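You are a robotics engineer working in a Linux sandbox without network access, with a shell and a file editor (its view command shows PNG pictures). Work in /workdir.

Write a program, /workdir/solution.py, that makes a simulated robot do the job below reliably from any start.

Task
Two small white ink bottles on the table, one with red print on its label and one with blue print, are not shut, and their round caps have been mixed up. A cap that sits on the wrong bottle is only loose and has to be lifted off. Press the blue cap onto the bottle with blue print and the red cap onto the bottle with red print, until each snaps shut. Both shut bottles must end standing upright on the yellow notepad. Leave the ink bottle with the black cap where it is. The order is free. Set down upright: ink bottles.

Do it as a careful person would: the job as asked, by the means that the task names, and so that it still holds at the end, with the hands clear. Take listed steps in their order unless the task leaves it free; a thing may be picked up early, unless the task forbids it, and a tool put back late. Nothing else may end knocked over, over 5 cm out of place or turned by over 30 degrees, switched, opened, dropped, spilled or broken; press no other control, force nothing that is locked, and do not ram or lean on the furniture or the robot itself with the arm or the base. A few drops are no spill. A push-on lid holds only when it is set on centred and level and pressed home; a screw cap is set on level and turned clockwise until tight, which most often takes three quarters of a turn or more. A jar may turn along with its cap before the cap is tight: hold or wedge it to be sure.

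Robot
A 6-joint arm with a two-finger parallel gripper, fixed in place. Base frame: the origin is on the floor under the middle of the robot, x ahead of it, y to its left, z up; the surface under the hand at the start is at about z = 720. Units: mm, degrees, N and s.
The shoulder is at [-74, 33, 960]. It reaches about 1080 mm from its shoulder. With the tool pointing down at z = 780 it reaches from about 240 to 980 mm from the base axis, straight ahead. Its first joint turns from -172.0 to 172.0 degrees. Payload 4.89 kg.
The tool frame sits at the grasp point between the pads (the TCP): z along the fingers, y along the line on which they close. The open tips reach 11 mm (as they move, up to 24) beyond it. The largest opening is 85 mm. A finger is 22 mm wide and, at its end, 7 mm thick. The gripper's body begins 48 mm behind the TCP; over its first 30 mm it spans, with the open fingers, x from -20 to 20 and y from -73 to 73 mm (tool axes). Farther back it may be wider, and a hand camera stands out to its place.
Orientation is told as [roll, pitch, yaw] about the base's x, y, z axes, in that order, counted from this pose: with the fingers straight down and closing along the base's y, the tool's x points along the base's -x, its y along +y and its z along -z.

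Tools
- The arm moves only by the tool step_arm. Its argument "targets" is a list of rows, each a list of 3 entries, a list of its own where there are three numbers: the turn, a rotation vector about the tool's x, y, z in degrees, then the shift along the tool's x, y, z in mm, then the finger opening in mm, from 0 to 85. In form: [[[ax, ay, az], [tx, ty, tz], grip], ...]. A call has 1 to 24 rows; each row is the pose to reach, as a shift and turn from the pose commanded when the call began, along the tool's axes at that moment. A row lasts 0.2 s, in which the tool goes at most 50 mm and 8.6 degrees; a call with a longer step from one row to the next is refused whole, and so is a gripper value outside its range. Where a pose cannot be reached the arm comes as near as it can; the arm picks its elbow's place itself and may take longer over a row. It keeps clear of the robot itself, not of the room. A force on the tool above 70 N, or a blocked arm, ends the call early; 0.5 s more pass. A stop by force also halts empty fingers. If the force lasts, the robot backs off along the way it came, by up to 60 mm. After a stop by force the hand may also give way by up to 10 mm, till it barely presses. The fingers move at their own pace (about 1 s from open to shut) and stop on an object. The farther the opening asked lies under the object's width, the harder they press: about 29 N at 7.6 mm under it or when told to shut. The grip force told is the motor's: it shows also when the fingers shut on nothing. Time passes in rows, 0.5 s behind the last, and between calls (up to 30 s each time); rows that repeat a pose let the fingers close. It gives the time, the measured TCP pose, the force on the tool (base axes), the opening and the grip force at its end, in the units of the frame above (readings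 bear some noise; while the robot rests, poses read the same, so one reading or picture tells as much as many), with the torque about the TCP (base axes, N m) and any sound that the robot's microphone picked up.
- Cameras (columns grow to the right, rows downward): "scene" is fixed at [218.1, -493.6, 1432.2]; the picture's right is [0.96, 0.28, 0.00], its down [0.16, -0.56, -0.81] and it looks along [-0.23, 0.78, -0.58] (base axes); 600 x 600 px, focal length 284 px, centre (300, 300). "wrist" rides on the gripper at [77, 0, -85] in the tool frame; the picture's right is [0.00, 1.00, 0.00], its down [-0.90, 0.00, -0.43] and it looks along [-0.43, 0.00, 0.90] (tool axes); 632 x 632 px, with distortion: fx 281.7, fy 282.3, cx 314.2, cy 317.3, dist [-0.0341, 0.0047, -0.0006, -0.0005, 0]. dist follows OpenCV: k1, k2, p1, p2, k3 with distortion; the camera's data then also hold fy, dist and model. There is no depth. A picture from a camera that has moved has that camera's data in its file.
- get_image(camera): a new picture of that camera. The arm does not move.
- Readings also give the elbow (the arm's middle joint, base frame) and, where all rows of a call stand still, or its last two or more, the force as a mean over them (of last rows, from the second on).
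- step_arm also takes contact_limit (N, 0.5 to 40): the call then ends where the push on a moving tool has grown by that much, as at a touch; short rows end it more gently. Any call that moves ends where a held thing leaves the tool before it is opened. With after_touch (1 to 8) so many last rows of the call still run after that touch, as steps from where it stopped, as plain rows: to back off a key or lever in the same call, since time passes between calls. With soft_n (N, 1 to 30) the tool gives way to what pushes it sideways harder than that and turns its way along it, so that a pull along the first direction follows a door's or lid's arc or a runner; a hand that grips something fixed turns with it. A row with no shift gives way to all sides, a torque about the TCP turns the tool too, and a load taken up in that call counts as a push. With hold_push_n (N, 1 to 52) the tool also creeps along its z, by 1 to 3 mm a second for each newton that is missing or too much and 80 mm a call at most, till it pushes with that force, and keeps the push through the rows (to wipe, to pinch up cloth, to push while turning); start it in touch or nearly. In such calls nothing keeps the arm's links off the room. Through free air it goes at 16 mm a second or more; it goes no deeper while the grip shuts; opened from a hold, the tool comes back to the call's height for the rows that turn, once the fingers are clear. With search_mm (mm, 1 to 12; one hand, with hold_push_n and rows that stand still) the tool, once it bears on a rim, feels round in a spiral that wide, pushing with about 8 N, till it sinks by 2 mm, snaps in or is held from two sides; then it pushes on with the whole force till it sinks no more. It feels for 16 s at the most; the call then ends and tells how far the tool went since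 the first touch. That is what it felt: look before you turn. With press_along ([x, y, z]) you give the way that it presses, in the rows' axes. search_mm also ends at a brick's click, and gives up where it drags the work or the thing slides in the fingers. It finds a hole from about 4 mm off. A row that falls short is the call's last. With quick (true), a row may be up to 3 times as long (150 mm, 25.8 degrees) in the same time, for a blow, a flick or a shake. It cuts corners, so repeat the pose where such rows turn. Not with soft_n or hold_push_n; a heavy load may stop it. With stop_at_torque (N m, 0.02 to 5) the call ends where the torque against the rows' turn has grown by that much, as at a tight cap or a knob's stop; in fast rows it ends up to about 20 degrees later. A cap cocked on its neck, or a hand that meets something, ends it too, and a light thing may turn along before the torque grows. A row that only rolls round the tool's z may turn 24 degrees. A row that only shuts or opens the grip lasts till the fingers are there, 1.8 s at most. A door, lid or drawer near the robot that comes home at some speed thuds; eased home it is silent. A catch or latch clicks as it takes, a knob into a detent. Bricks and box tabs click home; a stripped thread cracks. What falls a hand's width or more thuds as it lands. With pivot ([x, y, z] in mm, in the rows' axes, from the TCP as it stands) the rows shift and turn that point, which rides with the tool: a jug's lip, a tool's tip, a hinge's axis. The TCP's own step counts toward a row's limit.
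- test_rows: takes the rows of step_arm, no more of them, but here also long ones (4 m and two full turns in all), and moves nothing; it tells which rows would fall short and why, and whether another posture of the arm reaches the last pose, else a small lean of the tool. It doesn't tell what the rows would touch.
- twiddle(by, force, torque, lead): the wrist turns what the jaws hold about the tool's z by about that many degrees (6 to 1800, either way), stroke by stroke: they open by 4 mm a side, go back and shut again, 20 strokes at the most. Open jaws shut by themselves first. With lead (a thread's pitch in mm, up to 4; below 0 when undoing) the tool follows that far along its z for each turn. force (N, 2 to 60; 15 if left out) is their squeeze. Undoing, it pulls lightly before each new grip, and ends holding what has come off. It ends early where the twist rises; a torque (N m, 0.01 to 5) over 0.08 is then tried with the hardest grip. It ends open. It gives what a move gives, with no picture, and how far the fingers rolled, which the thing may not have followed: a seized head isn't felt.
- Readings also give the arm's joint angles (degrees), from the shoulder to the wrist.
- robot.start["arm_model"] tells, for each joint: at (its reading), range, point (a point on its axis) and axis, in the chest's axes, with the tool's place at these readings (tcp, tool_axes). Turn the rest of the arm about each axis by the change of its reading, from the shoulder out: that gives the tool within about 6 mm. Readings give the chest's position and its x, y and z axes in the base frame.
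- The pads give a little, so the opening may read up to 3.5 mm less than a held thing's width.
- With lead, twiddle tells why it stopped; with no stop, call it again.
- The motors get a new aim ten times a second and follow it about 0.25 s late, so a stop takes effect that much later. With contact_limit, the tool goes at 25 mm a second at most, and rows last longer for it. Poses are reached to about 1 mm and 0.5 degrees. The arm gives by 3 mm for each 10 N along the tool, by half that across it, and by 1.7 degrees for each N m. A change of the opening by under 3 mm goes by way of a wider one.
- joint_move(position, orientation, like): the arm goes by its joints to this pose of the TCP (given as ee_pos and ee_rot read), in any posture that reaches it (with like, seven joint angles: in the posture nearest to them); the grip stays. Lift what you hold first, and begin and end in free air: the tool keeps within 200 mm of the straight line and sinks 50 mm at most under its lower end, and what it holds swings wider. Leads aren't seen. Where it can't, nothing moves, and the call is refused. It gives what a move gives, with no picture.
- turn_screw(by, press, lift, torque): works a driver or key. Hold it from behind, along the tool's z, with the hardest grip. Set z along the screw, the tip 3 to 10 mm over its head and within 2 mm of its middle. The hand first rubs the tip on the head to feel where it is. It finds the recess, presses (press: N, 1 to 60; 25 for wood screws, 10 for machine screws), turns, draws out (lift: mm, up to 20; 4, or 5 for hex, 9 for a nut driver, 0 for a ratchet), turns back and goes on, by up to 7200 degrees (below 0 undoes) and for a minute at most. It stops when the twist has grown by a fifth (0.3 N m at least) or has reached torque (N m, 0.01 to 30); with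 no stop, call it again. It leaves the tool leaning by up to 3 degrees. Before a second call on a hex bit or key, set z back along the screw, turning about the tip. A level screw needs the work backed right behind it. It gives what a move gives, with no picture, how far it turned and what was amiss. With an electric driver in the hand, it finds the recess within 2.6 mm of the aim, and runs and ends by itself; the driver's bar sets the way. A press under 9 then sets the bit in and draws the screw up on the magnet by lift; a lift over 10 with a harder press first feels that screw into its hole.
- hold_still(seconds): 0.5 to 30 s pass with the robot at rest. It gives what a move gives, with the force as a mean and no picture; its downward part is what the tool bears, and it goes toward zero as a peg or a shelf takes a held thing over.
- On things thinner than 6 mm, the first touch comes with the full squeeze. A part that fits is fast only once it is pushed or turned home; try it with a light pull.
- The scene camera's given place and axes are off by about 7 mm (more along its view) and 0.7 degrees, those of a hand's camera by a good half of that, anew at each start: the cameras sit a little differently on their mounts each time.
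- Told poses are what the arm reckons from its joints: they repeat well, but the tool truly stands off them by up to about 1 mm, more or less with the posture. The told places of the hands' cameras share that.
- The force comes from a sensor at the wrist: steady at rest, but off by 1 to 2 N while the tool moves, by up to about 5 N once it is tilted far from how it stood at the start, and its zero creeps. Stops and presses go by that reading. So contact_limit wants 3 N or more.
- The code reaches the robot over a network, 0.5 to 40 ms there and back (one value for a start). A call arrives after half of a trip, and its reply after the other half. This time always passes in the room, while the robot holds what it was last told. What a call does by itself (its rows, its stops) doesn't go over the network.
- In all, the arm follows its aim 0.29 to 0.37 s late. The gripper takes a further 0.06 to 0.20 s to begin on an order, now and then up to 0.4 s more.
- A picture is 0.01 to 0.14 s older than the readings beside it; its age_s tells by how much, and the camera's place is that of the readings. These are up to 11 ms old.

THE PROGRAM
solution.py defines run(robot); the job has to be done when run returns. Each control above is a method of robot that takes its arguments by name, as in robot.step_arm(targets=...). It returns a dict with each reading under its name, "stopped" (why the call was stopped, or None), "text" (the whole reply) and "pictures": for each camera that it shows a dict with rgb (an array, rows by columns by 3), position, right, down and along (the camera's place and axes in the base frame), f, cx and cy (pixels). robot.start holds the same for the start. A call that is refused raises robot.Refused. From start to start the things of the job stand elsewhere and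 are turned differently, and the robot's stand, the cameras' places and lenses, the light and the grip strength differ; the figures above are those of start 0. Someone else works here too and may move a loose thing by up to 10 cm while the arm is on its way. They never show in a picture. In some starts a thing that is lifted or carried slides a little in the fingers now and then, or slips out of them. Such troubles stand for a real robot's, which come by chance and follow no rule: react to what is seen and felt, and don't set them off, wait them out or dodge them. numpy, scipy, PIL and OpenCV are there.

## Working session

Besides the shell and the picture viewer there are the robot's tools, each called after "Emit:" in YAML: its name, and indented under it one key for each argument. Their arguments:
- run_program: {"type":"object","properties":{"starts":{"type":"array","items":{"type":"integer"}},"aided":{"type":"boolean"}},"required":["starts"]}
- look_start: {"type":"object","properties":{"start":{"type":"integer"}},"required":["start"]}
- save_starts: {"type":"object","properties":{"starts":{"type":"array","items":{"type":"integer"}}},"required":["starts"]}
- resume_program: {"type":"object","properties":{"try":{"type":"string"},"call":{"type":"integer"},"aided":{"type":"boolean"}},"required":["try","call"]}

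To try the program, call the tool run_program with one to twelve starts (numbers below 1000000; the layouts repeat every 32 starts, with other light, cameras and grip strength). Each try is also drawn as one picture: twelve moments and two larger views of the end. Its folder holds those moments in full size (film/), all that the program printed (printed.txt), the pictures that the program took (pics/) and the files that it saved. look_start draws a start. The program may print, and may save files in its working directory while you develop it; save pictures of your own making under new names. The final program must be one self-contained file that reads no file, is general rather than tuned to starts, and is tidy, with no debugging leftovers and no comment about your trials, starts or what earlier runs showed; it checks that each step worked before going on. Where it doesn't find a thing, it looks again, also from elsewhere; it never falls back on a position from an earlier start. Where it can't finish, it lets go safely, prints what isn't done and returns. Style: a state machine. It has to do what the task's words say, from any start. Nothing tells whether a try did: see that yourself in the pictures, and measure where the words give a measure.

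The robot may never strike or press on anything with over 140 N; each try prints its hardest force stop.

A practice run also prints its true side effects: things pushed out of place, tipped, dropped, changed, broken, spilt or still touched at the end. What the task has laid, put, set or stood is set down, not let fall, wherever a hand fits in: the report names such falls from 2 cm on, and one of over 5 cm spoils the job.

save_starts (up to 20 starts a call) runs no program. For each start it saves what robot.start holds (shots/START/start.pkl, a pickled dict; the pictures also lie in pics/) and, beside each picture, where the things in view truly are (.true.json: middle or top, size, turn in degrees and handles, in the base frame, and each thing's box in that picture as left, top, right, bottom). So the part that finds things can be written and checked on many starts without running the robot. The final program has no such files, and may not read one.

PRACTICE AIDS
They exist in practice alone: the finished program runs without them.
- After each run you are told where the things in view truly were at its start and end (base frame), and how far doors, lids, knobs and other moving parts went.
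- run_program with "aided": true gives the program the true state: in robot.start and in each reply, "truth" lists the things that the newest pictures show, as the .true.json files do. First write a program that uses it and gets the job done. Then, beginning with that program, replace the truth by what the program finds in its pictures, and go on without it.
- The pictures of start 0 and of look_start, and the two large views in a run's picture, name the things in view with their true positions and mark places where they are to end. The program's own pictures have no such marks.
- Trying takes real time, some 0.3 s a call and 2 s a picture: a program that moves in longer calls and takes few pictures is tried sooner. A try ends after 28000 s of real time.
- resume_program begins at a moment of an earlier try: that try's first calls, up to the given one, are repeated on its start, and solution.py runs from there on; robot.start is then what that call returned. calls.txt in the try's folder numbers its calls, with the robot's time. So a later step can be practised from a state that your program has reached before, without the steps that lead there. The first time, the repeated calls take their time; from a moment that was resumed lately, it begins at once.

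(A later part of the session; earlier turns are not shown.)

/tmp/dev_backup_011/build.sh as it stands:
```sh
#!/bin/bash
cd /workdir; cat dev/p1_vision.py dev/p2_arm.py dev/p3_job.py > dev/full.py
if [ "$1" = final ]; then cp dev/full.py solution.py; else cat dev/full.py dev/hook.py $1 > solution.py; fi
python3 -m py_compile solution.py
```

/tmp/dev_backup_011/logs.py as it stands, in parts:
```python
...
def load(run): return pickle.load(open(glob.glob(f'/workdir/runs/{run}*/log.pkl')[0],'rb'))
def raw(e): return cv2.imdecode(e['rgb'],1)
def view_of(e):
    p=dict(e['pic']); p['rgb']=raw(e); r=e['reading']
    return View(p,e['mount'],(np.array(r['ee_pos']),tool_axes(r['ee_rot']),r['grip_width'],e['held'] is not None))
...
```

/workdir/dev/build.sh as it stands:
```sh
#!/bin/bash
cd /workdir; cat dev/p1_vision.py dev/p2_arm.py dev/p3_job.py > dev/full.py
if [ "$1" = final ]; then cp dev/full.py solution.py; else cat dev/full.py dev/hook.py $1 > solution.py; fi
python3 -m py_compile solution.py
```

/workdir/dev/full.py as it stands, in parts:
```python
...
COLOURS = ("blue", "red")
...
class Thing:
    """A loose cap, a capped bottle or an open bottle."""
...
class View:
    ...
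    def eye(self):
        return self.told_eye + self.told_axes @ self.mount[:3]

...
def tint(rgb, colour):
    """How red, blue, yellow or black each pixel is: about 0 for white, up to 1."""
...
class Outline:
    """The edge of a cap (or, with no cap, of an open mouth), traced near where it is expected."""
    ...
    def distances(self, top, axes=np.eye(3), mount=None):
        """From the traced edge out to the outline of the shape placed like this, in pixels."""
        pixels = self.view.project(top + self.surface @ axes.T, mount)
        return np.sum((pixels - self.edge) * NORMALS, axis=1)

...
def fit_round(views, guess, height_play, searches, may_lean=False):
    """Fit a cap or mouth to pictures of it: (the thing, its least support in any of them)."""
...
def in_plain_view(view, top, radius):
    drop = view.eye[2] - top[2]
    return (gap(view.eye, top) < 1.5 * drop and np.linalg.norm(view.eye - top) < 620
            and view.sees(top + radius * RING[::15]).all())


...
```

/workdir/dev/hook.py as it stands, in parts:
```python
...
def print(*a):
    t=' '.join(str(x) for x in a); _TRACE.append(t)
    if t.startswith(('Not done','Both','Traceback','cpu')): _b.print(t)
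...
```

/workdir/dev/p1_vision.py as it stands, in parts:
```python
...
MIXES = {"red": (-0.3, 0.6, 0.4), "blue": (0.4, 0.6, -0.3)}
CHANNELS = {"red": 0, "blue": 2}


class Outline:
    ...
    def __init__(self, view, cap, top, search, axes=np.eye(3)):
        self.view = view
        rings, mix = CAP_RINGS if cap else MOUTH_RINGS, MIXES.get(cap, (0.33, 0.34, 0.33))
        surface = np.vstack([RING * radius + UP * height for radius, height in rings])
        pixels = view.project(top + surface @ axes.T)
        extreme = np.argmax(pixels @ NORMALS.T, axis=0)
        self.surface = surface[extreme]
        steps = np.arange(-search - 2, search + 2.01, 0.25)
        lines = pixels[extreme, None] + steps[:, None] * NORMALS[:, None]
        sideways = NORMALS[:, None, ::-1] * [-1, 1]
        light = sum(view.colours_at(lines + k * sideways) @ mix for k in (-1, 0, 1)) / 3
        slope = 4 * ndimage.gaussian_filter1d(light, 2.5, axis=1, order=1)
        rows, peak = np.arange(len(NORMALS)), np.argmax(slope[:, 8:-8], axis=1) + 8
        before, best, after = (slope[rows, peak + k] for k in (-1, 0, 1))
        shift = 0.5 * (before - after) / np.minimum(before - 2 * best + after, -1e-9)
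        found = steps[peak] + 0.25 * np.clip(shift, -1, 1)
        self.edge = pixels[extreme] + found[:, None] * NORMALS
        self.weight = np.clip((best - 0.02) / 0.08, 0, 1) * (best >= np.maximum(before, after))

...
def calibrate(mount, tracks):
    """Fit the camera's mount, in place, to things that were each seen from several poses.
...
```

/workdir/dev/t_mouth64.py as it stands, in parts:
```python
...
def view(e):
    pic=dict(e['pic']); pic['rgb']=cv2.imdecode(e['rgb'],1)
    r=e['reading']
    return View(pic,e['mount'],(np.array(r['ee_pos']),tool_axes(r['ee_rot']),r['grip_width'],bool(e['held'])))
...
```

```bash
cd /workdir && sed -n 380,730p dev/p3_job.py
```

```text
    def lower(self, depth):
        """Lower what is held, by this much at the most, until it rests."""
        if not self.arm.lift(-depth, pace=1.5, contact=TOUCH):
            raise Trouble("nothing was felt under what is held")

    def stand_bottle(self, top):
        """Stand the held bottle down with its cap's top at about this point, and let go."""
        self.lower(self.held_top()[2] - top[2] + 8)
        if abs(self.held_top()[2] - top[2]) > 6.5:
            raise Trouble("the bottle rests on something else")
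        colour = self.held.colour
        self.note(Thing(at_height(self.held_top(), top[2]), colour, True, colour))
        self.release()

    def lay_cap(self):
        """Lay the held cap down where it hangs, and let go."""
        self.lower(self.held_top()[2] - TABLE_Z)
        cap = Thing(at_height(self.held_top(), TABLE_Z + CAP_HEIGHT), self.held.colour)
        self.fallen[cap.cap] = cap.top
        self.note(cap)
        self.release()

    def release(self):
        """Open the fingers and rise clear."""
        self.arm.fingers(min(self.arm.width + 20, 85.0))
        self.held = None
        self.rise()

    def turn_over(self, cap):
        """Give a cap on its side or upside down a quarter turn, if there is room for that."""
        outward, on_side = self.arm.outward(cap.top), cap.lean < 135
        swings = range(-90, 91, 15)
        if on_side:
            swings = [(bearing(cap.axis) - outward + 90) % 180 - 90]
            self.travel(self.viewpoint(cap.middle, 120, 120, swings[0]))
            seen = right_way_round(self.picture(), cap)
            cap.top, cap.axis = seen.top, seen.axis
        choices = []
        for swing, tilts in itertools.product(swings, (TURN_TILTS, TURN_TILTS[::-1])):
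            poses = turning_poses(cap.middle, outward + swing, tilts, on_side)
            if on_side and (cap.axis @ heading(outward + swing)) * tilts[1] < 0:
                continue
            room = min(hand_clearance(pose, CAP_OPENING, self.others(cap)) for pose in poses)
            if room > 10 and all(self.arm.reaches(pose.shifted(rise * UP))
                                 for pose in poses for rise in (0, 70)):
                choices.append((min(room, 30.0) - 0.05 * abs(swing), poses))
        if not choices or gap(cap.top, self.arm.shoulder) > 720:
            return False
        taking, laying = max(choices, key=lambda choice: choice[0])[1]
        self.grasp(cap, taking)
        self.arm.lift(25, pace=4)
        self.arm.move(laying.shifted(18 * UP), pace=10)
        self.lay_cap()
        return True

    def carry_to(self, top):
        """Carry the held bottle low round the other things until it hangs over a place."""
        start, first_yaw, tilt = self.held_top(), self.arm.aim.yaw, self.arm.aim.tilt
        yaw, _ = self.stance(Thing(top), (tilt,), self.things)
        corners = route(start, top, [(thing.top, 2 * BOTTLE_RADIUS + 18) for thing in self.things])
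        if corners is None:
            raise Trouble("the way is blocked")
        lengths = np.cumsum([gap(a, b) for a, b in zip([start] + corners, corners)])
        for corner, share in zip(corners, lengths / max(lengths[-1], 1e-6)):
            z = start[2] + share * (top[2] + CARRY_HEIGHT - start[2])
            self.arm.move(pose_with(self.held.top, at_height(corner, z),
                                    first_yaw + share * (yaw - first_yaw), tilt), pace=15)

    def feel_for_neck(self, on_rim):
        """Lower the held cap at the likeliest places in turn until it passes the bottle's rim."""
        steps = np.arange(-3, 3.01, 0.1)
        offsets = np.stack(np.meshgrid(steps, steps), -1)
        odds = (1 + np.sum(offsets ** 2, -1) / 0.6 ** 2) ** -2.0
        for _ in range(9):
            best = ndimage.gaussian_filter(odds, NECK_PLAY / 0.2)
            target = on_rim + at_height(offsets[np.unravel_index(best.argmax(), best.shape)], 0)
            for height in (3.5, 2.0) * 2:
                self.shift_held_to(target + height * UP, pace=6, trust=0.5)
                if gap(self.held_top(), target) < 0.3:
                    break
            if not self.shift_held_to(at_height(self.held_top(), on_rim[2] - NECK_DEPTH - 4),
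                                      pace=1.0, contact=TOUCH):
                raise Trouble("the bottle isn't under the cap")
            here = self.held_top()
            if here[2] < on_rim[2] - 3.0:
                return
            miss = np.linalg.norm(offsets - (here - on_rim)[:2], axis=-1)
            odds *= np.clip((miss - NECK_PLAY) / 0.4 + 0.5, 0.03, 1)
            self.shift_held_to(at_height(here, on_rim[2] + 2), pace=3, trust=0.5)
        raise Trouble("the cap doesn't go over the neck")

    def pad_spot(self, bottle):
        """The best place on the pad for this bottle; for the first one, the farther of two."""
        steps = np.arange(-100, 101, 4.0)
        grid = np.stack(np.meshgrid(steps, steps), -1).reshape(-1, 2)
        spots = self.pad.middle[:2] + grid @ self.pad.axes
        spots = spots[self.pad.margin(spots) > BOTTLE_RADIUS + 6]
        out = np.linalg.norm(spots - self.arm.shoulder[:2], axis=1)

        def crowding(places):
            return np.interp(np.linalg.norm(spots[:, None] - places, axis=-1), *CROWDING_COST)

        cost = (np.interp(out, *REACH_COST) + np.interp(self.pad.margin(spots), *EDGE_COST)
                + crowding(np.array([other.top[:2] for other in self.others(bottle)])).sum(axis=1))
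        best = np.argmin(cost)
        if not any(self.on_pad(self.bottle(colour)) for colour in COLOURS):
            pairs = cost[:, None] + cost + crowding(spots)
            best = max(np.unravel_index(pairs.argmin(), pairs.shape), key=lambda index: out[index])
        return at_height(spots[best], self.pad.middle[2] + CAPPED_HEIGHT)

    def bare_spot(self, near):
        """A roomy, bare place on the table near a point and well in reach."""
        near = at_height(self.arm.shoulder + 560 * heading(self.arm.outward(near)), TABLE_Z)
        points, bare = find_clutter(self.look(self.viewpoint(near, 60, 340)).view, near, 240)
        out = np.linalg.norm(points[..., :2] - self.arm.shoulder[:2], axis=-1)
        score = (3 * np.minimum(bare, 70) - 0.2 * np.linalg.norm(points - near, axis=-1)
                 - 3 * np.maximum(np.abs(out - 560) - 70, 0))
        for thing in self.things:
            score -= 2 * np.maximum(130 - np.linalg.norm((points - thing.top)[..., :2], axis=-1), 0)
        best = np.unravel_index(score.argmax(), score.shape)
        if bare[best] < CAP_RADIUS + 6:
            raise Trouble("found no bare place on the table")
        return points[best]

    # ------------------------------------------------------------ states

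    def survey(self):
        """Find both bottles, both caps and the pad."""
        if self.centre is None:
            scene = View(self.robot.start["pictures"]["scene"], np.zeros(6))
            pad = find_pad(scene, self.arm.shoulder, 1200)
            self.centre = pad.middle if pad else self.arm.position
        self.clear_view()
        hints = [*self.fallen.values(), *(thing.top for thing in self.things if thing.is_bottle)]
        self.things, self.pad, taken = [], None, []
        for count, pose in enumerate(self.sweep()):
            pad = self.look(pose).pad
            if count == 0:
                continue
            if pad and self.pad is None:
                self.look_at_pad(pad.middle)
            self.look_closer(hints, taken)
            if self.all_known() and (self.cap("black") or count > 4):
                self.centre = np.mean([self.pad.middle, *(thing.top for thing in self.things)], 0)
                self.vain_surveys = 0
                return "plan" if self.calibrated else "calibrate"
        for colour in self.unheld_colours():
            if not self.cap(colour):
                self.fallen.setdefault(colour, at_height(self.centre, TABLE_Z))
        self.vain_surveys += 1
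        return "survey" if self.vain_surveys < 3 else "give_up"

    def calibrate(self):
        """Learn the wrist camera's true mount by looking at one cap from several poses."""
        cap = min((self.cap(colour) for colour in COLOURS),
                  key=lambda thing: abs(gap(thing.top, self.arm.shoulder) - 600))
        cap = self.approach(cap)
        sightings = []
        for way in ((70, 150, 70), (10, 140, 0, 70), (10, 140, 0, -70), (110, 150), (70, 150, -70),
                    (90, 240)):
            sight = self.look(self.viewpoint(cap.top, *way))
            sightings += [(sight.view, thing) for thing in sight.things if thing.cap]
        tracks = []
        for thing in self.things:
            shown = [view for view, seen in sightings
                     if seen.cap == thing.cap and gap(seen.top, thing.top) < 14]
            if len(shown) > 1 and thing.lean < 1:
                tracks.append((thing, self.level_of(thing), shown))
        if max((len(shown) for _, _, shown in tracks), default=0) < 5 or (
                calibrate(self.mount, tracks) < 0.8):
            self.mount[:] = 0
            raise Trouble("the camera couldn't be calibrated")
        self.calibrated = True
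        return "plan"

    def plan(self):
        """Choose the next piece of work from what is known."""
        if not self.all_known():
            return "survey"
        self.shut = {colour for colour in self.shut if self.bottle(colour).cap == colour}
        if self.held:
            self.colour = self.held.colour
            free = self.bottle(self.colour).cap is None
            return "set_cap" if free and self.held.tries_left else "park_cap"
        unshut = [colour for colour in COLOURS if colour not in self.shut]
        work = ([("push_cap", c) for c in unshut if self.bottle(c).cap == c]
                + [("take_cap", c) for c in unshut if self.bottle(c).cap is None]
                + [("take_cap", c) for c in unshut if self.cap(c).is_bottle]
                + [("take_bottle", c) for c in COLOURS if not self.on_pad(self.bottle(c))])
        if not work:
            return "verify"
        state, self.colour = work[0]
        return state

    def take_cap(self):
        """Pick the cap off the table or off a bottle on which it is loose."""
        self.clear_view()
        bottle = self.approach(self.bottle(self.colour))
        _, tilt = self.stance(bottle, TILTS, self.others(bottle))
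        if self.cap(self.colour) is None:
            return "survey"
        cap = self.approach(self.cap(self.colour))
        pose = self.line_up(cap, tilt)
        tumbled = not cap.is_bottle and (abs(cap.lean - 90) < 15 or cap.lean > 172)
        if tumbled and self.turn_over(cap):
            return "plan"
        self.grasp(cap, pose)
        if not cap.is_bottle:
            self.arm.lift(16, pace=3)
            return "plan"
        self.lift_off(cap)
        if self.held.with_bottle:
            self.stand_bottle(self.held.origin)
        return "plan"

    def park_cap(self):
        """Lay the held cap on the table, to take it anew from there."""
        top = self.bare_spot(self.held.origin) + CAP_HEIGHT * UP
        yaw, tilt = self.stance(Thing(top), (self.held.level_tilt,), self.things)
        self.travel(pose_with(self.held.top, top, yaw, tilt))
        self.shift_held_to(top + 25 * UP, pace=8)
        self.lay_cap()
        return "plan"

    def set_cap(self):
        """Bring the held cap over the neck of its bottle."""
        self.held.tries_left -= 1
        bottle = self.bottle(self.colour)
        try:
            yaw, tilt = self.stance(bottle, (self.held.level_tilt,), self.others(bottle))
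        except OutOfReach:
            return "park_cap"
        views = self.measure(bottle, yaw, tilt)
        seen = self.see_held(views[-1])
        self.travel(pose_with(self.held.top, bottle.top + 68 * UP, yaw, self.held.level_tilt))
        views.append(self.picture())
        self.refine(bottle, views, 2.5)
        if not (self.see_held(views[-1]) or seen):
            raise Trouble("the cap isn't seen between the fingers")
        self.feel_for_neck(bottle.top + CAP_HEIGHT * UP)
        return "press_cap"

    def press_cap(self):
        """Press the held cap home until it snaps."""
        snapped = self.arm.heard_snap()
        self.arm.lift(-12, pace=1, contact=PRESS)
        if snapped or self.arm.heard_snap():
            self.shut.add(self.colour)
        bottle = self.bottle(self.colour)
        bottle.top = at_height(self.held_top(), bottle.top[2] + CAPPED_HEIGHT - RIM_HEIGHT)
        bottle.cap = self.colour
        self.release()
        return "plan"

    def push_cap(self):
        """Push a cap that sits on its own bottle home with the shut fingertips."""
        self.clear_view()
        self.fallen[self.colour] = self.bottle(self.colour).top
        bottle = self.approach(self.bottle(self.colour))
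        _, yaw, tilt = self.line_up(bottle)
        if not bottle.is_level or bottle.top[2] > self.level_of(bottle) + 7:
            return "take_cap"
        del self.fallen[self.colour]
        tip = np.array([FINGER_HALF_WIDTH * (tilt > 0), 0.0, tip_length(0)])
        self.arm.fingers(0)
        self.travel(pose_with(tip, bottle.top, yaw, tilt))
        self.arm.move(pose_with(tip, bottle.top + 3 * UP, yaw, tilt), pace=6)
        self.arm.lift(-21, pace=1, contact=HARD_PRESS)
        snapped = self.arm.heard_snap()
        self.rise()
        if not snapped:
            return "take_bottle"
        self.shut.add(self.colour)
        return "plan"

    def take_bottle(self):
        """Lift a bottle by its cap, which also shows that the cap holds."""
        self.clear_view()
        self.look_at_pad(self.pad.middle)
        if not self.all_known():
            return "survey"
        bottle = self.approach(self.bottle(self.colour))
        if not self.all_known():
            return "survey"
        self.spot = bottle.top if self.on_pad(bottle) else self.pad_spot(bottle)
        _, tilt = self.stance(Thing(self.spot), TILTS, self.others(bottle))
        self.grasp(bottle, self.line_up(bottle, tilt))
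        self.lift_off(bottle)
        return "carry_bottle" if self.held.with_bottle else "plan"

    def carry_bottle(self):
        """Stand the held bottle on the pad."""
        self.carry_to(self.spot)
        view = self.picture()
        around = at_height(self.spot, self.pad.middle[2]) + (BOTTLE_RADIUS + 8) * RING[::4]
        near_side = (around - self.spot) @ heading(self.arm.aim.yaw) < -12
        around = around[near_side & (self.pad.margin(around) > 4)]
        if np.mean(tint(view.colours_at(view.project(around[None])), "yellow") > 0.25) < 0.6:
            raise Trouble("the notepad isn't under the bottle")
        self.see_held(view)
        self.stand_bottle(self.spot)
        return "plan"

    def verify(self):
        """See that both bottles stand on the pad with their own caps."""
        self.clear_view()
        for colour in COLOURS:
            if self.bottle(colour):
                self.approach(self.bottle(colour))
        self.look_at_pad(self.pad.middle)
        if self.unfinished():
            return "plan"
        print("Both bottles are shut and stand on the notepad.")
        return "end"

    def recover(self):
        """Put a carried bottle back, free an empty hand, and look at everything anew."""
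        if self.held:
            self.arm.fingers(0)
            if self.arm.width < self.held.width - 3.5:
                self.fallen[self.held.colour] = at_height(self.held_top(), TABLE_Z)
                self.held = None
        if self.held and self.held.with_bottle:
            if gap(self.held_top(), self.held.origin) > 5:
                self.carry_to(self.held.origin)
            self.stand_bottle(self.held.origin)
        elif not self.held and self.arm.opening == 0 and self.arm.width > 5:
            self.release()
        self.rise()
        return "survey"

    def give_up(self):
        """Say what is left undone, put down whatever is held and lift the hand clear."""
        print("Not done: " + ("; ".join(self.unfinished()) or "the last check") + ".")
        if self.held and not self.held.with_bottle:
            with contextlib.suppress(Trouble, self.robot.Refused):
                self.park_cap()
        if self.held:
            self.arm.lift(TABLE_Z - self.arm.position[2], pace=2, contact=TOUCH)
            self.release()
        self.rise()
        return "end"


def run(robot):
    Job(robot).run()
```

```bash
cd /workdir && cat dev/t_bias.py dev/logs.py dev/hook.py dev/probes.sh; ls runs; ls runs/021*; ls dev
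```

```text
import glob,pickle
from logs import *
from multiprocessing import Pool
def one(path):
    out=[]
    L=pickle.load(open(path,'rb')); mount=L[-1]['mount']
    for e in L[:14]:
        if not e.get('truth'): continue
        e['mount']=mount
        v=view_of(e)
        for t in e['truth']:
            if t['name']!='refill pot cap': continue
            top=np.array(t['centre'],float); top[2]=778.5 if top[2]>750 else 733.4
            if not in_plain_view(v,top,18): continue
            c=v.colours_at(v.project(top)[None,None])[0,0]
            col='red' if tint(c,'red')>.3 else 'blue' if tint(c,'blue')>.3 else 'black'
            if col=='black': continue
            f,s=fit_round([v],Thing(top,col),0.01,(8,3,1.5))
            o=Outline(v,col,f.top,2.0); d=o.distances(f.top)[o.weight>.15]
            if len(d)<30: continue
            g,s2=fit_round([v],f,30.,(3,2,1.5))
            out.append((col,np.linalg.norm(v.eye-top),np.mean(d),g.top[2]-top[2],s2))
    return path.split('/')[-2],L[0]['pic']['f'],out
if __name__=='__main__':
    for run,f,out in Pool(2).map(one,sorted(glob.glob('/workdir/runs/01[59]*/log.pkl')+glob.glob('/workdir/runs/02*/log.pkl'))):
        s=''
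        for col in COLOURS:
            for name,sel in (('far',lambda d:d>280),('near',lambda d:d<=280)):
                x=[o for o in out if o[0]==col and sel(o[1])]
                s+=' | %s %s '%(col,name)+('%.2fpx %5.1fmm'%(np.mean([o[2] for o in x]),np.mean([o[3] for o in x])) if x else ' '*14)
        print(run,'f %.0f'%f,s)
import pickle,sys,glob
sys.path.insert(0,'/workdir/dev')
from full import *
np.set_printoptions(precision=2,suppress=True,linewidth=200)
def load(run): return pickle.load(open(glob.glob(f'/workdir/runs/{run}*/log.pkl')[0],'rb'))
def raw(e): return cv2.imdecode(e['rgb'],1)
def view_of(e):
    p=dict(e['pic']); p['rgb']=raw(e); r=e['reading']
    return View(p,e['mount'],(np.array(r['ee_pos']),tool_axes(r['ee_rot']),r['grip_width'],e['held'] is not None))
def sheet(run,ns,out='/tmp/a.png',cols=3,crop=None,scale=1):
    ims=[]
    for e in load(run):
        if e['n'] in ns:
            im=raw(e)[...,::-1].copy()
            if crop: im=im[crop[1]:crop[3],crop[0]:crop[2]]
            im=cv2.resize(im,None,fx=scale,fy=scale,interpolation=cv2.INTER_CUBIC)
            cv2.putText(im,str(e['n']),(5,20),0,.7,(0,0,255),2); ims.append(im)
    while len(ims)%cols: ims.append(ims[0]*0)
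    cv2.imwrite(out,np.vstack([np.hstack(ims[i:i+cols]) for i in range(0,len(ims),cols)]))
if __name__=='__main__':
    sheet(sys.argv[1],[int(x) for x in sys.argv[2:]])


# ======== development logging (not part of the final program) ========
import pickle as _pk, time as _time, traceback as _tb
np.set_printoptions(precision=2, suppress=True, linewidth=200)
_LOG = []
import builtins as _b
_TRACE=[]
def print(*a):
    t=' '.join(str(x) for x in a); _TRACE.append(t)
    if t.startswith(('Not done','Both','Traceback','cpu')): _b.print(t)
def _brief(l):
    extra=[x[:70] for x in l['text'].split('\n') if not x.startswith(('time_s','ee_','ft_f','torque','grip_w','finger_f','joint','elbow','chest'))]
    return '%.1f p%s r%s f%s g%.1f/%.0f %s'%(l['time_s'],l['ee_pos'],l['ee_rot'],l['ft_force'],l['grip_width'],l['finger_force'],extra or '')
class _Spy:
    def __init__(s, robot): s.r=robot; s.start=robot.start; s.Refused=robot.Refused; s.n=0; s.last=robot.start; s.job=None
    def __getattr__(s, name):
        def call(**kw):
            r=getattr(s.r,name)(**kw); s.n+=1
            if name=='get_image':
                j=s.job
                _LOG.append(dict(n=s.n,pic={k:v for k,v in r['pictures']['wrist'].items() if k!='rgb'},rgb=cv2.imencode('.png',r['pictures']['wrist']['rgb'])[1],truth=r.get('truth'),
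                                 reading={k:v for k,v in s.last.items() if k in('ee_pos','ee_rot','grip_width')},held=j and j.held and dict(vars(j.held)),mount=j and j.mount.copy()))
                print('  #%d picture'%s.n)
            else:
                s.last=r; t=''
                j=s.job
                if j and j.held and r.get('truth'):
                    R=tool_axes(r['ee_rot']); c=[(np.linalg.norm(np.subtract(x['centre'],r['ee_pos'])),x) for x in r['truth'] if x['name']=='refill pot cap']
                    if c: x=min(c,key=lambda q:q[0])[1]; t=' TRUE cap in hand %s tilt %s'%(R.T@np.subtract(x['centre'],r['ee_pos']),x['tilt'])
                if name!='hold_still' or r['stopped']: print('  #%d'%s.n,_brief(r)+t)
            return r
        return call
def _wrap(name):
    f=getattr(Job,name)
    def g(self,*a,**k):
        if name in _STATES: print('STATE',name,self.colour)
        r=f(self,*a,**k)
        if name=='look': print('     saw',[(t.cap,'B' if t.is_bottle else '-',t.label,t.top.round(1).tolist())+((round(t.lean),) if t.lean>1 else ()) for t in r[1]])
        if name=='measure': print('     measured',a[0].cap,a[0].top,'lean %.0f to %.0f'%(a[0].lean,bearing(a[0].axis)))
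        if name=='see_held': print('     held',self.held.top,'twist %.1f'%(self.held.level_tilt-self.held.grasp_tilt),r)
        if name=='turn_over': print('TURNED',r)
        if name=='grasp': print('     grasped',self.held.top)
        if name=='calibrate': print('     mount',self.mount)
        if name in('look_at_pad','survey'): print('     pad',self.pad and (self.pad.middle,self.pad.half_size*2,bearing(self.pad.axes[0])))
        return r
    setattr(Job,name,g)
_STATES=[n for n in 'survey calibrate plan take_cap set_cap press_cap push_cap park_cap take_bottle carry_bottle verify recover give_up flip_cap raise_bottle level_cap'.split() if hasattr(Job,n)]
for _n in _STATES+['look','measure','see_held','grasp','look_at_pad','turn_over']: _wrap(_n)
def run(robot):
    spy=_Spy(robot); t=_time.process_time()
    try:
        spy.job=Job(spy); spy.job.run()
    except Exception: print(_tb.format_exc())
    _pk.dump(_LOG,open('log.pkl','wb'))
    print('cpu %.0f'%(_time.process_time()-t), 'visits',dict(spy.job.visits))
    open('trace.txt','w').write('\n'.join(_TRACE)+'\n')
#!/bin/bash
for d in /workdir/runs/$1*; do echo -n "$(basename $d) probes:"; awk '/^STATE set_cap/{p=1;n=0;next} /^STATE/{if(p)printf " %d",n; p=0} p&&/as much as/{n++}' $d/trace.txt; echo -n "  twists:"; grep -o 'twist -\?[0-9.]*' $d/trace.txt | grep -v 'twist -\?0.0' | tr '\n' ' '; echo -n " grasp pitches:"; grep -B1 grasped $d/trace.txt | grep -o 'r\[[^]]*\]' | cut -d, -f2 | tr -d '\n'; echo; done
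008_start0
009_start1
009_start2
009_start5
009_start9
010_start10
010_start11
010_start12
010_start13
010_start14
010_start15
010_start3
010_start4
010_start6
010_start7
010_start8
011_start32
011_start33
011_start34
011_start36
011_start37
011_start41
011_start45
011_start47
012_start32
013_start32
013_start33
013_start34
013_start36
014_start37
014_start41
014_start45
014_start47
015_start35
015_start38
015_start39
015_start40
015_start42
015_start43
015_start44
015_start46
015_start64
015_start65
015_start66
015_start67
016_start68
016_start69
016_start70
016_start71
017_start16
017_start17
017_start18
017_start19
017_start20
017_start21
017_start22
017_start23
017_start24
017_start25
017_start26
017_start27
019_start17
019_start21
019_start23
019_start24
020_start58
020_start73
020_start88
021_start19
021_start48
021_start49
021_start50
021_start51
021_start52
021_start53
021_start54
021_start55
021_start56
021_start57
021_start59
runs/021_start19:
calls.txt
film
film.png
log.pkl
pics
printed.txt
solution.py
trace.txt

runs/021_start48:
calls.txt
film
film.png
log.pkl
pics
printed.txt
solution.py
trace.txt

runs/021_start49:
calls.txt
film
film.png
log.pkl
pics
printed.txt
solution.py
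trace.txt

runs/021_start50:
calls.txt
film
film.png
log.pkl
pics
printed.txt
solution.py
trace.txt

runs/021_start51:
calls.txt
film
film.png
log.pkl
pics
printed.txt
solution.py
trace.txt

runs/021_start52:
calls.txt
film
film.png
log.pkl
pics
printed.txt
solution.py
trace.txt

runs/021_start53:
calls.txt
film
film.png
log.pkl
pics
printed.txt
solution.py
trace.txt

runs/021_start54:
calls.txt
film
film.png
log.pkl
pics
printed.txt
solution.py
trace.txt

runs/021_start55:
calls.txt
film
film.png
log.pkl
pics
printed.txt
solution.py
trace.txt

runs/021_start56:
calls.txt
film
film.png
log.pkl
pics
printed.txt
solution.py
trace.txt

runs/021_start57:
calls.txt
film
film.png
log.pkl
pics
printed.txt
solution.py
trace.txt

runs/021_start59:
calls.txt
film
film.png
log.pkl
pics
printed.txt
solution.py
trace.txt
build.sh
ctx.sh
ends.py
final_v1.py
fit0.py
full.py
hook.py
lib.py
logs.py
mont.py
p1_vision.py
p2_arm.py
p3_job.py
probes.sh
show.sh
states.sh
t_bias.py
t_cons.py
t_detect.py
t_held.py
t_hollow.py
t_label.py
t_label2.py
t_mix.py
t_mouth64.py
t_mouths.py
t_mouths2.py
t_mouths3.py
t_mouths4.py
t_moved.py
t_pad.py
t_reach.py
t_tumble.py
t_tumble2.py
t_twist.py
t_x.py
x_drop.py
x_dropb.py
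x_far.py
x_flip.py
x_giveup.py
```

```bash
cd /workdir/dev && cat > t_bias2.py <<'EOF'
import glob,pickle,sys
import full
from logs import *
from multiprocessing import Pool
GAMMAS=(1.0,1.6,2.2)
def make(gamma,mix=None):
    class O(Outline):
        def __init__(self, view, cap, top, search, axes=np.eye(3)):
            class V:
                project=view.project
                def colours_at(s,p): return np.maximum(view.colours_at(p),0)**gamma
            Outline0.__init__(self,V(),cap,top,search,axes); self.view=view
    return O
Outline0=Outline
def one(path):
    out=[]
    L=pickle.load(open(path,'rb')); mount=L[-1]['mount']
    for e in L[:14]:
        if not e.get('truth'): continue
        e['mount']=mount
        v=view_of(e)
        for t in e['truth']:
            if t['name']!='refill pot cap': continue
            top=np.array(t['centre'],float); top[2]=778.5 if top[2]>750 else 733.4
            if not in_plain_view(v,top,18): continue
            c=v.colours_at(v.project(top)[None,None])[0,0]
            col='red' if tint(c,'red')>.3 else 'blue' if tint(c,'blue')>.3 else 'black'
            if col=='black': continue
            for g in GAMMAS:
                full.Outline=make(g)
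                f,s=fit_round([v],Thing(top,col),0.01,(8,3,1.5))
                o=full.Outline(v,col,f.top,2.0); d=o.distances(f.top)[o.weight>.15]
                if len(d)<30: continue
                h,s2=fit_round([v],f,30.,(3,2,1.5))
                out.append((g,col,np.linalg.norm(v.eye-top),np.mean(d),h.top[2]-top[2],s2,np.std(d)))
    return path.split('/')[-2],out
if __name__=='__main__':
    res=Pool(2).map(one,sorted(glob.glob('/workdir/runs/01[59]*/log.pkl')+glob.glob('/workdir/runs/02*/log.pkl')))
    for run,out in res:
        s=''
        for g in GAMMAS:
            s+=' ||'
            for col in COLOURS:
                for name,sel in (('far',lambda d:d>280),('near',lambda d:d<=280)):
                    x=[o for o in out if o[0]==g and o[1]==col and sel(o[2])]
                    s+=(' %5.2f/%3.0f'%(np.mean([o[3] for o in x]),np.mean([o[4] for o in x])) if x else ' '*10)
        print(run[4:],s)
    for g in GAMMAS:
        x=np.array([o[3:] for r,out in res for o in out if o[0]==g]); print(g,len(x),x.mean(0),x.std(0))
EOF
time python3 t_bias2.py
```

```text
start35  ||  0.33/ -7  0.22/ -2  0.29/ -6  0.24/ -2 ||  0.10/ -2 -0.01/  0  0.04/ -1 -0.00/ -0 || -0.07/  2 -0.18/  1 -0.16/  3 -0.20/  2
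start38  ||  0.28/ -7  0.21/ -2  0.32/ -7  0.26/ -2 ||  0.02/ -1 -0.02/  0  0.07/ -1  0.01/ -0 || -0.16/  4 -0.19/  1 -0.13/  4 -0.18/  2
start39  ||  0.21/ -5  0.10/ -1  0.17/ -3  0.12/ -1 ||  0.00/ -0 -0.07/  0 -0.05/  1 -0.09/  1 || -0.17/  3 -0.21/  1 -0.23/  5 -0.26/  2
start40  ||  0.37/ -7  0.32/ -2  0.40/ -9  0.34/ -3 ||  0.07/ -1  0.04/ -0  0.07/ -2  0.03/ -0 || -0.15/  2 -0.18/  1 -0.18/  4 -0.21/  2
start42  ||  0.25/ -5  0.22/ -1  0.19/ -5           ||  0.06/ -1  0.05/ -0 -0.02/  1           || -0.08/  2 -0.10/  1 -0.19/  5          
start43  ||  0.51/-11  0.29/ -2  0.36/ -7  0.29/ -3 ||  0.18/ -4  0.03/ -0  0.05/ -1 -0.01/ -0 || -0.04/  1 -0.17/  1 -0.19/  4 -0.24/  2
start44  ||  0.22/ -4  0.25/ -2  0.20/ -5  0.26/ -2 ||  0.05/ -0  0.05/ -0 -0.01/  0  0.06/ -0 || -0.09/  2 -0.09/  1 -0.18/  4 -0.10/  1
start46  ||  0.44/-10  0.27/ -2  0.31/ -6  0.27/ -3 ||  0.14/ -3  0.01/ -0  0.01/ -0 -0.01/  0 || -0.07/  2 -0.18/  1 -0.21/  4 -0.22/  2
start64  ||  0.67/-14  0.33/ -2  0.53/-13  0.33/ -3 ||  0.22/ -5 -0.03/  0  0.12/ -3 -0.02/  0 || -0.09/  1 -0.29/  2 -0.18/  4 -0.28/  2
start65  ||  0.14/ -3  0.17/ -1  0.20/ -4  0.19/ -2 || -0.03/  1 -0.00/  0 -0.01/  0 -0.01/  0 || -0.17/  4 -0.14/  1 -0.18/  3 -0.18/  1
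start66  ||  0.48/ -8  0.17/ -1  0.35/ -8  0.27/ -2 ||  0.18/ -2 -0.12/  1  0.04/ -1 -0.04/  0 || -0.09/  3 -0.32/  2 -0.20/  4 -0.26/  2
start67  ||  0.46/-10  0.31/ -2  0.43/ -9  0.31/ -3 ||  0.12/ -3 -0.02/ -0  0.05/ -1 -0.05/  0 || -0.13/  3 -0.26/  2 -0.23/  4 -0.32/  3
start17  ||  0.47/-10  0.27/ -2  0.44/ -9  0.33/ -3 ||  0.10/ -2 -0.09/  0  0.06/ -1 -0.04/  0 || -0.17/  3 -0.35/  2 -0.23/  4 -0.31/  3
start21  ||  0.59/-12  0.29/ -2  0.45/-11  0.36/ -4 ||  0.24/ -4 -0.02/ -0  0.07/ -2  0.01/ -0 || -0.02/  1 -0.26/  2 -0.22/  4 -0.26/  3
start23  ||  0.23/ -5  0.18/ -1  0.30/ -6  0.24/ -2 ||  0.00/  0 -0.07/  0  0.02/ -1 -0.03/  0 || -0.20/  4 -0.26/  2 -0.19/  4 -0.23/  2
start24  ||  0.48/-11  0.28/ -2  0.48/-11  0.37/ -3 ||  0.12/ -3 -0.06/  0  0.11/ -2  0.02/ -0 || -0.15/  3 -0.31/  2 -0.18/  4 -0.25/  3
start58  ||  0.50/-11  0.25/ -2  0.43/ -9  0.32/ -3 ||  0.13/ -3 -0.07/  0  0.06/ -1 -0.03/  0 || -0.13/  3 -0.30/  2 -0.23/  5 -0.29/  3
start73  ||  0.53/-13  0.34/ -3  0.50/-11  0.38/ -3 ||  0.15/ -3  0.01/ -0  0.13/ -3  0.05/ -1 || -0.14/  3 -0.24/  1 -0.16/  3 -0.19/  2
start88  ||  0.34/ -8  0.23/ -2  0.33/ -7  0.26/ -2 ||  0.05/ -1 -0.04/  0  0.03/ -1 -0.02/  0 || -0.16/  4 -0.23/  2 -0.20/  4 -0.24/  2
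start19  ||  0.30/ -5  0.24/ -2  0.22/ -6           ||  0.13/ -2  0.05/ -0 -0.00/ -0           || -0.01/  1 -0.10/  1 -0.18/  4          
start48  ||  0.26/ -6  0.12/ -1  0.28/ -5  0.20/ -2 ||  0.01/ -0 -0.13/  1 -0.00/ -0 -0.06/  1 || -0.19/  4 -0.32/  2 -0.22/  4 -0.28/  2
start49  ||  0.22/ -4  0.09/ -1  0.24/ -5  0.17/ -1 || -0.01/  0 -0.13/  1 -0.01/  0 -0.06/  0 || -0.19/  3 -0.30/  2 -0.21/  4 -0.25/  2
start50  ||  0.44/-10  0.25/ -2  0.46/-10  0.36/ -3 ||  0.08/ -2 -0.08/  0  0.09/ -2  0.02/ -0 || -0.19/  4 -0.32/  2 -0.19/  4 -0.23/  2
start51  ||  0.36/ -5  0.32/ -2  0.39/-10           ||  0.08/ -1  0.04/ -0  0.06/ -2           || -0.13/  2 -0.17/  1 -0.18/  5          
start52  ||  0.21/ -4  0.06/ -0  0.18/ -4  0.12/ -1 || -0.01/  0 -0.14/  1 -0.05/  1 -0.10/  1 || -0.18/  4 -0.29/  2 -0.22/  4 -0.27/  3
start53  ||  0.37/ -9  0.33/ -2  0.40/ -9  0.32/ -3 ||  0.16/ -2  0.05/ -0  0.08/ -2  0.02/ -0 || -0.12/  3 -0.17/  1 -0.16/  4 -0.22/  2
start54  ||  0.46/-10  0.19/ -1  0.45/-10           ||  0.07/ -2 -0.18/  1  0.05/ -1           || -0.21/  4 -0.43/  3 -0.25/  5          
start55  ||  0.43/-10  0.33/ -2  0.46/-11  0.33/ -3 ||  0.11/ -2  0.01/ -0  0.11/ -3  0.02/ -0 || -0.13/  3 -0.21/  1 -0.16/  3 -0.24/  2
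start56  ||  0.48/-11  0.39/ -3  0.48/-11  0.42/ -4 ||  0.12/ -3  0.07/ -1  0.11/ -2  0.09/ -1 || -0.14/  3 -0.18/  1 -0.17/  4 -0.17/  2
start57  ||  0.13/ -3  0.04/ -0  0.17/ -4  0.12/ -1 || -0.08/  1 -0.15/  1 -0.06/  1 -0.10/  1 || -0.25/  5 -0.30/  2 -0.24/  5 -0.28/  3
start59  ||  0.79/-25  0.48/-14  0.92/-26           ||  0.74/-17  0.52/-11  0.54/-15           ||  0.49/-11  0.52/ -9  0.27/ -7          
1.0 660 [ 0.29 -4.35  0.99  0.17] [0.14 4.41 0.02 0.09]
1.6 660 [ 0.01 -0.5   0.99  0.13] [0.11 1.91 0.02 0.07]
2.2 660 [-0.21  2.33  0.99  0.14] [0.1  1.92 0.03 0.07]
real	0m21.533s
user	0m40.912s
sys	0m0.431s
```

```bash
cd /workdir/dev && cat ../runs/021_start59/printed.txt | head -40; head -60 ../runs/021_start59/trace.txt | cut -c1-220; python3 - <<'EOF'
from logs import *
L=load('021_start59')
ims=[]
for e in L[:12]:
    v=view_of(e)
    for t in e['truth'] or []:
        if t['name']=='refill pot cap':
            top=np.array(t['centre'],float)
            if in_plain_view(v,top,18):
                x,y=v.project(top).astype(int)
                print(e['n'],t['centre'],np.linalg.norm(v.eye-top).round(),x,y)
                if 40<x<590 and 40<y<590:
                    im=raw(e)[y-40:y+40,x-40:x+40,::-1]; im=cv2.resize(im,None,fx=3,fy=3,interpolation=cv2.INTER_NEAREST); cv2.putText(im,str(e['n']),(5,20),0,.7,(0,0,255),2); ims.append(im)
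while len(ims)%5: ims.append(ims[0]*0)
cv2.imwrite('/tmp/a.png',np.vstack([np.hstack(ims[i:i+5]) for i in range(0,len(ims),5)]))
EOF
```

```text
Not done: the blue bottle isn't shut; the blue bottle isn't seen to stand on the notepad; the red bottle isn't shut; the red bottle isn't seen to stand on the notepad.
cpu 34 visits {'survey': 18, 'recover': 17}
STATE survey None
  #1 3.6 p[196.4, 553.8, 1019.7] r[0.2, 0.0, 76.4] f[0.5, 0.4, 0.7] g85.1/0 ['mean force: [0.98, 0.46, 0.53]']
  #3 picture
     saw [('blue', '-', None, [315.2, 510.8, 733.4]), (None, 'B', None, [154.6, 508.3, 776.0])]
  #4 7.3 p[237.3, 717.6, 1020.4] r[-0.1, -12.2, 75.9] f[0.3, -0.1, 0.3] g85.1/0 ['mean force: [0.66, 0.88, 0.44]']
  #6 picture
     saw []
  #7 11.8 p[149.8, 480.3, 873.0] r[0.1, -19.7, 79.4] f[0.4, 0.2, 0.4] g85.1/0 ['mean force: [0.37, -0.2, 0.41]']
  #9 picture
     saw [(None, 'B', 'blue', [152.3, 504.8, 776.0])]
  #10 15.6 p[409.0, 449.8, 1020.4] r[-0.2, -0.1, 52.2] f[0.4, 0.1, 0.2] g85.1/0 ['mean force: [0.42, -0.28, 0.79]']
  #12 picture
     saw [('blue', '-', None, [298.8, 516.9, 733.4]), (None, 'B', 'blue', [162.4, 502.1, 776.0])]
  #13 19.3 p[513.7, 584.5, 1020.4] r[0.1, -12.1, 52.2] f[0.8, 0.2, 0.5] g85.1/0 ['mean force: [1.3, 1.01, 0.77]']
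  #15 picture
     saw []
  #16 24.8 p[-40.9, 561.3, 1020.5] r[0.1, 0.0, 100.2] f[0.7, 0.2, 0.5] g85.1/0 ['mean force: [-0.04, 0.3, 0.47]']
  #18 picture
     saw [(None, 'B', None, [145.3, 509.1, 776.0])]
  #19 28.8 p[164.5, 486.9, 872.7] r[0.2, -20.1, 130.3] f[1.0, 0.5, 0.9] g85.1/0 ['mean force: [1.17, 0.48, 0.67]']
  #21 picture
     saw [(None, 'B', 'blue', [150.6, 506.7, 776.0])]
  #22 33.1 p[-72.2, 727.4, 1019.2] r[-0.2, -12.1, 100.4] f[1.1, -0.6, 0.5] g85.1/0 ['mean force: [0.77, 0.11, 0.76]']
  #24 picture
     saw []
  #25 39.6 p[561.8, 267.9, 1021.4] r[0.1, 0.0, 27.9] f[0.9, 0.1, 0.6] g85.1/0 ['mean force: [0.84, -0.15, 0.77]']
  #27 picture
     saw []
  #28 43.1 p[712.3, 349.9, 1020.3] r[-0.3, -12.0, 28.4] f[0.3, -0.7, 0.6] g85.1/0 ['mean force: [1.29, 0.22, 0.77]']
  #30 picture
     saw [('black', 'B', None, [521.1, 507.9, 778.5])]
  #31 50.2 p[-260.5, 471.6, 1020.3] r[-0.1, 0.0, 124.3] f[1.0, -0.6, 0.0] g85.1/0 ['mean force: [0.08, -0.23, 0.59]']
  #33 picture
     saw []
  #34 53.9 p[-354.4, 612.3, 1019.9] r[0.0, -12.1, 124.2] f[0.5, 0.0, 0.2] g85.1/0 ['mean force: [0.12, 0.74, 0.54]']
  #36 picture
     saw []
     pad (array([235.52, 803.94, 728.  ]), array([143.82, 182.52]), 31.759489059448242)
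STATE survey None
  #37 58.8 p[112.2, 515.5, 1019.8] r[-0.1, -0.2, 84.1] f[0.8, -0.2, 0.4] g85.1/0 ['mean force: [1.57, -0.34, 0.51]']
  #39 picture
     saw [('blue', '-', None, [321.5, 515.0, 733.4]), (None, 'B', None, [150.7, 507.2, 776.0])]
  #40 62.4 p[130.7, 687.2, 1019.6] r[0.3, -11.7, 84.0] f[0.8, -0.3, 0.8] g85.1/0 ['mean force: [0.82, 0.57, 0.98]']
  #42 picture
     saw [('red', '-', None, [140.5, 857.3, 740.5], 60), ('red', '-', None, [140.5, 857.6, 740.5], 61), ('red', '-', None, [140.7, 857.6, 740.6], 59), ('red', '-', None, [140.9, 857.8, 740.6], 60), ('red', '-', None, [15
  #43 77.5 p[146.0, 478.3, 872.2] r[-0.2, -20.1, 79.9] f[0.8, 0.4, 1.0] g85.1/0 ['mean force: [1.03, -0.25, 0.89]']
  #45 picture
     saw [(None, 'B', 'blue', [152.1, 504.8, 776.0])]
  #46 81.8 p[263.3, 828.5, 894.9] r[0.1, -0.1, 76.3] f[0.4, -0.1, 1.5] g85.1/0 ['mean force: [0.66, 0.37, 1.26]']
  #48 picture
     saw []
  #49 87.0 p[160.0, 563.8, 950.9] r[-0.1, 0.3, 79.7] f[1.0, 0.2, 0.7] g85.1/0 ['mean force: [0.72, -0.43, 0.49]']
  #51 picture
     saw []
  #52 92.2 p[560.2, 550.1, 954.0] r[0.2, 0.0, 47.8] f[0.5, 0.4, 0.4] g85.1/0 ['mean force: [0.99, 0.14, 0.82]']
  #54 picture
     saw []
  #55 97.4 p[270.0, 740.2, 866.1] r[0.0, -20.0, 121.0] f[0.9, 0.2, 0.8] g85.1/0 ['mean force: [0.36, 0.51, 0.83]']
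  #57 picture
     saw []
3 [300.0, 505.0, 772.0] 352.0 213 234
3 [510.0, 515.0, 772.0] 469.0 61 285
6 [400.0, 720.0, 727.0] 412.0 193 230
9 [300.0, 505.0, 772.0] 257.0 126 315
12 [510.0, 515.0, 772.0] 382.0 284 338
12 [300.0, 505.0, 772.0] 354.0 419 234
15 [510.0, 515.0, 772.0] 316.0 271 147
15 [400.0, 720.0, 727.0] 417.0 446 227
21 [300.0, 505.0, 772.0] 192.0 58 117
27 [510.0, 515.0, 772.0] 435.0 499 308
30 [510.0, 515.0, 772.0] 394.0 583 97
```

View /tmp/a.png

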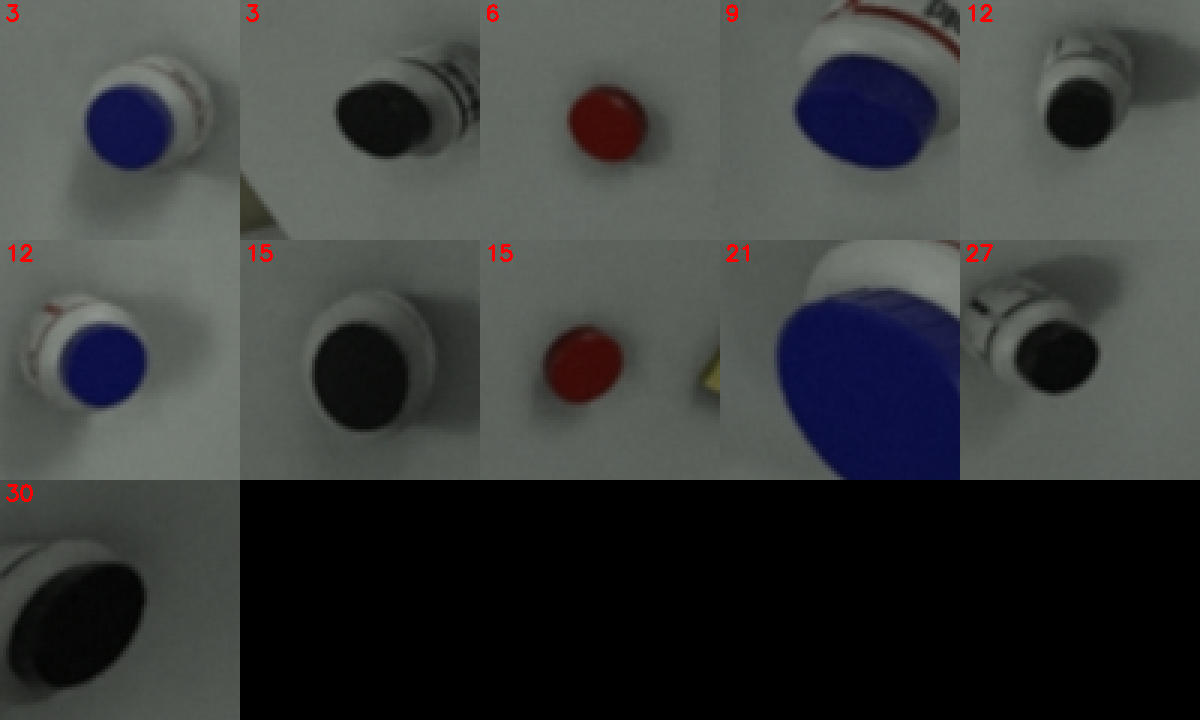

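```bash
cd /workdir/dev && python3 - <<'EOF'
import re
s=open('p1_vision.py').read()
s=s.replace('''        light = sum(view.colours_at(lines + k * sideways) @ mix for k in (-1, 0, 1)) / 3
''','''        light = sum(view.colours_at(lines + k * sideways) ** GAMMA @ mix for k in (-1, 0, 1)) / 3
''')
s=s.replace('''CHANNELS = {"red": 0, "blue": 2}
''','''CHANNELS = {"red": 0, "blue": 2}
GAMMA = 1.6                     # undoes the tone curve, under which a blurred dark shape shrinks
''')
open('p1_vision.py','w').write(s)
EOF
./build.sh; python3 - <<'EOF'
from logs import *
import glob
L=load('021_start59')
mount=np.zeros(6)
tr={}
for e in L[:40]:
    e['mount']=mount
    v=view_of(e)
    for t in e['truth'] or []:
        if t['name']=='refill pot cap':
            top=np.array(t['centre'],float); top[2]=778.5 if top[2]>750 else 733.4
            if in_plain_view(v,top,18): tr.setdefault(tuple(top),[]).append(v)
cols={300:'blue',510:'black',400:'red'}
tracks=[(Thing(np.array(k),cols[int(k[0])]),k[2],vs) for k,vs in tr.items()]
print(calibrate(mount,tracks),mount)
ms=[]
for p in sorted(glob.glob('/workdir/runs/*/trace.txt')):
    for l in open(p):
        if l.strip().startswith('mount'):
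            ms.append(np.array(l.split('[')[1].strip(' ]\n').split(),float)); break
ms=np.unique(np.array(ms).round(1),axis=0); print(len(ms),ms.mean(0),ms.std(0),ms.min(0),ms.max(0))
EOF
```

```text
0.9942708333333333 [  1.98  -0.21 -13.24  -0.19   0.17   0.02]
62 [ 0.84  0.19 -1.76 -0.06  0.1   0.02] [2.34 2.31 3.53 0.27 0.24 0.31] [-3.5 -4.7 -9.5 -0.9 -0.4 -0.6] [7.7 5.  6.4 0.7 0.6 0.7]
```

```bash
cd /workdir && grep -n -B4 -A4 'out of reach' runs/021_start59/trace.txt | cut -c1-200 | head -50; grep -l 'out of reach' runs/*/trace.txt; cat dev/t_reach.py | head -40; python3 - <<'EOF'
import pickle
s=pickle.load(open('/workdir/shots/0/start.pkl','rb'))
print(s['arm_model'])
EOF
```

```text
90-     saw [('blue', '-', None, [294.2, 527.2, 733.4])]
91-  #88 149.5 p[617.5, 406.7, 1020.1] r[0.1, -11.8, 35.7] f[0.1, 0.0, 0.7] g85.1/0 ['mean force: [1.33, 0.52, 1.04]']
92-  #90 picture
93-     saw []
94:  #91 154.6 p[155.9, 394.1, 1018.0] r[-0.5, -6.0, 85.2] f[1.2, -0.1, 0.5] g85.1/0 ['out of reach, approached as far as the arm can: row 11 (row 11: the ar']
95-  #93 picture
96-     saw [('blue', '-', None, [318.1, 529.1, 733.4]), (None, 'B', 'blue', [153.0, 502.8, 776.0])]
97-survey: row 1 steps farther than a row can; nothing moved
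98-STATE recover None
runs/011_start37/trace.txt
runs/011_start41/trace.txt
runs/012_start32/trace.txt
runs/019_start24/trace.txt
runs/021_start59/trace.txt
import pickle,json,glob
from full import *
np.set_printoptions(precision=1,suppress=True,linewidth=200)
class R: pass
for s in range(0,28):
    try: st=pickle.load(open(f'/workdir/shots/{s}/start.pkl','rb'))
    except Exception as e: continue
    r=R(); r.start=st; a=Arm(r)
    tr={}
    for f in glob.glob(f'/workdir/shots/{s}/**/*.true.json',recursive=True):
        j=json.load(open(f)); j=j if isinstance(j,list) else j.get('things',j)
        for t in j: tr[(t['name'],tuple(t['centre']))]=t
    pad=[k[1] for k in tr if k[0]=='test log pad']
    print(s,a.shoulder,'pad out',[round(gap(p,a.shoulder)) for p in pad],'pots',[round(gap(k[1],a.shoulder)) for k in tr if k[0]=='ink refill pot'])
for tilt in (0,6,12,18,24,30,36,42,48,54,60,66,75):
    res=[]
    for spare,rises in ((8,(0,70)),(0,(0,70)),(0,(0,20))):
        d=700
        while all(a.reaches(grip_pose(at_height(a.shoulder+d*heading(30.),780),30.,tilt,1.0).shifted(rise*UP),spare) for rise in rises): d+=1
        res.append(d)
    print(tilt,res)
print(st['arm_model'])
{'at': [75.98, 5.4, 0.0, 109.32, 114.72, 89.97, 76.05], 'range': [[-170.0, 170.0], [-95.0, 112.0], [0.0, 0.0], [2.0, 164.0], [-66.0, 273.0], [-170.0, 170.0], [-175.0, 175.0]], 'point': [[60.0, 0.0, 0.0], [-73.9, 33.4, 0.0], [-73.9, 33.4, 0.0], [62.9, 40.5, 423.1], [149.2, 386.0, 259.2], [26.0, 416.8, 259.2], [50.2, 513.8, 159.2]], 'axis': [[0.0, 0.0, 1.0], [-0.9702, 0.2423, 0.0], [0.0, 0.0, 0.0], [-0.9702, 0.2423, 0.0], [0.9702, -0.2423, 0.0], [-0.2423, -0.9702, 0.0], [-0.0005, 0.0001, -1.0]], 'slides': [False, False, False, False, False, False, False], 'tcp': [50.1, 513.8, 17.1], 'tool_axes': [[-1.0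, 0.0013, 0.0005], [0.0013, 1.0, 0.0001], [-0.0005, 0.0001, -1.0]]}
```

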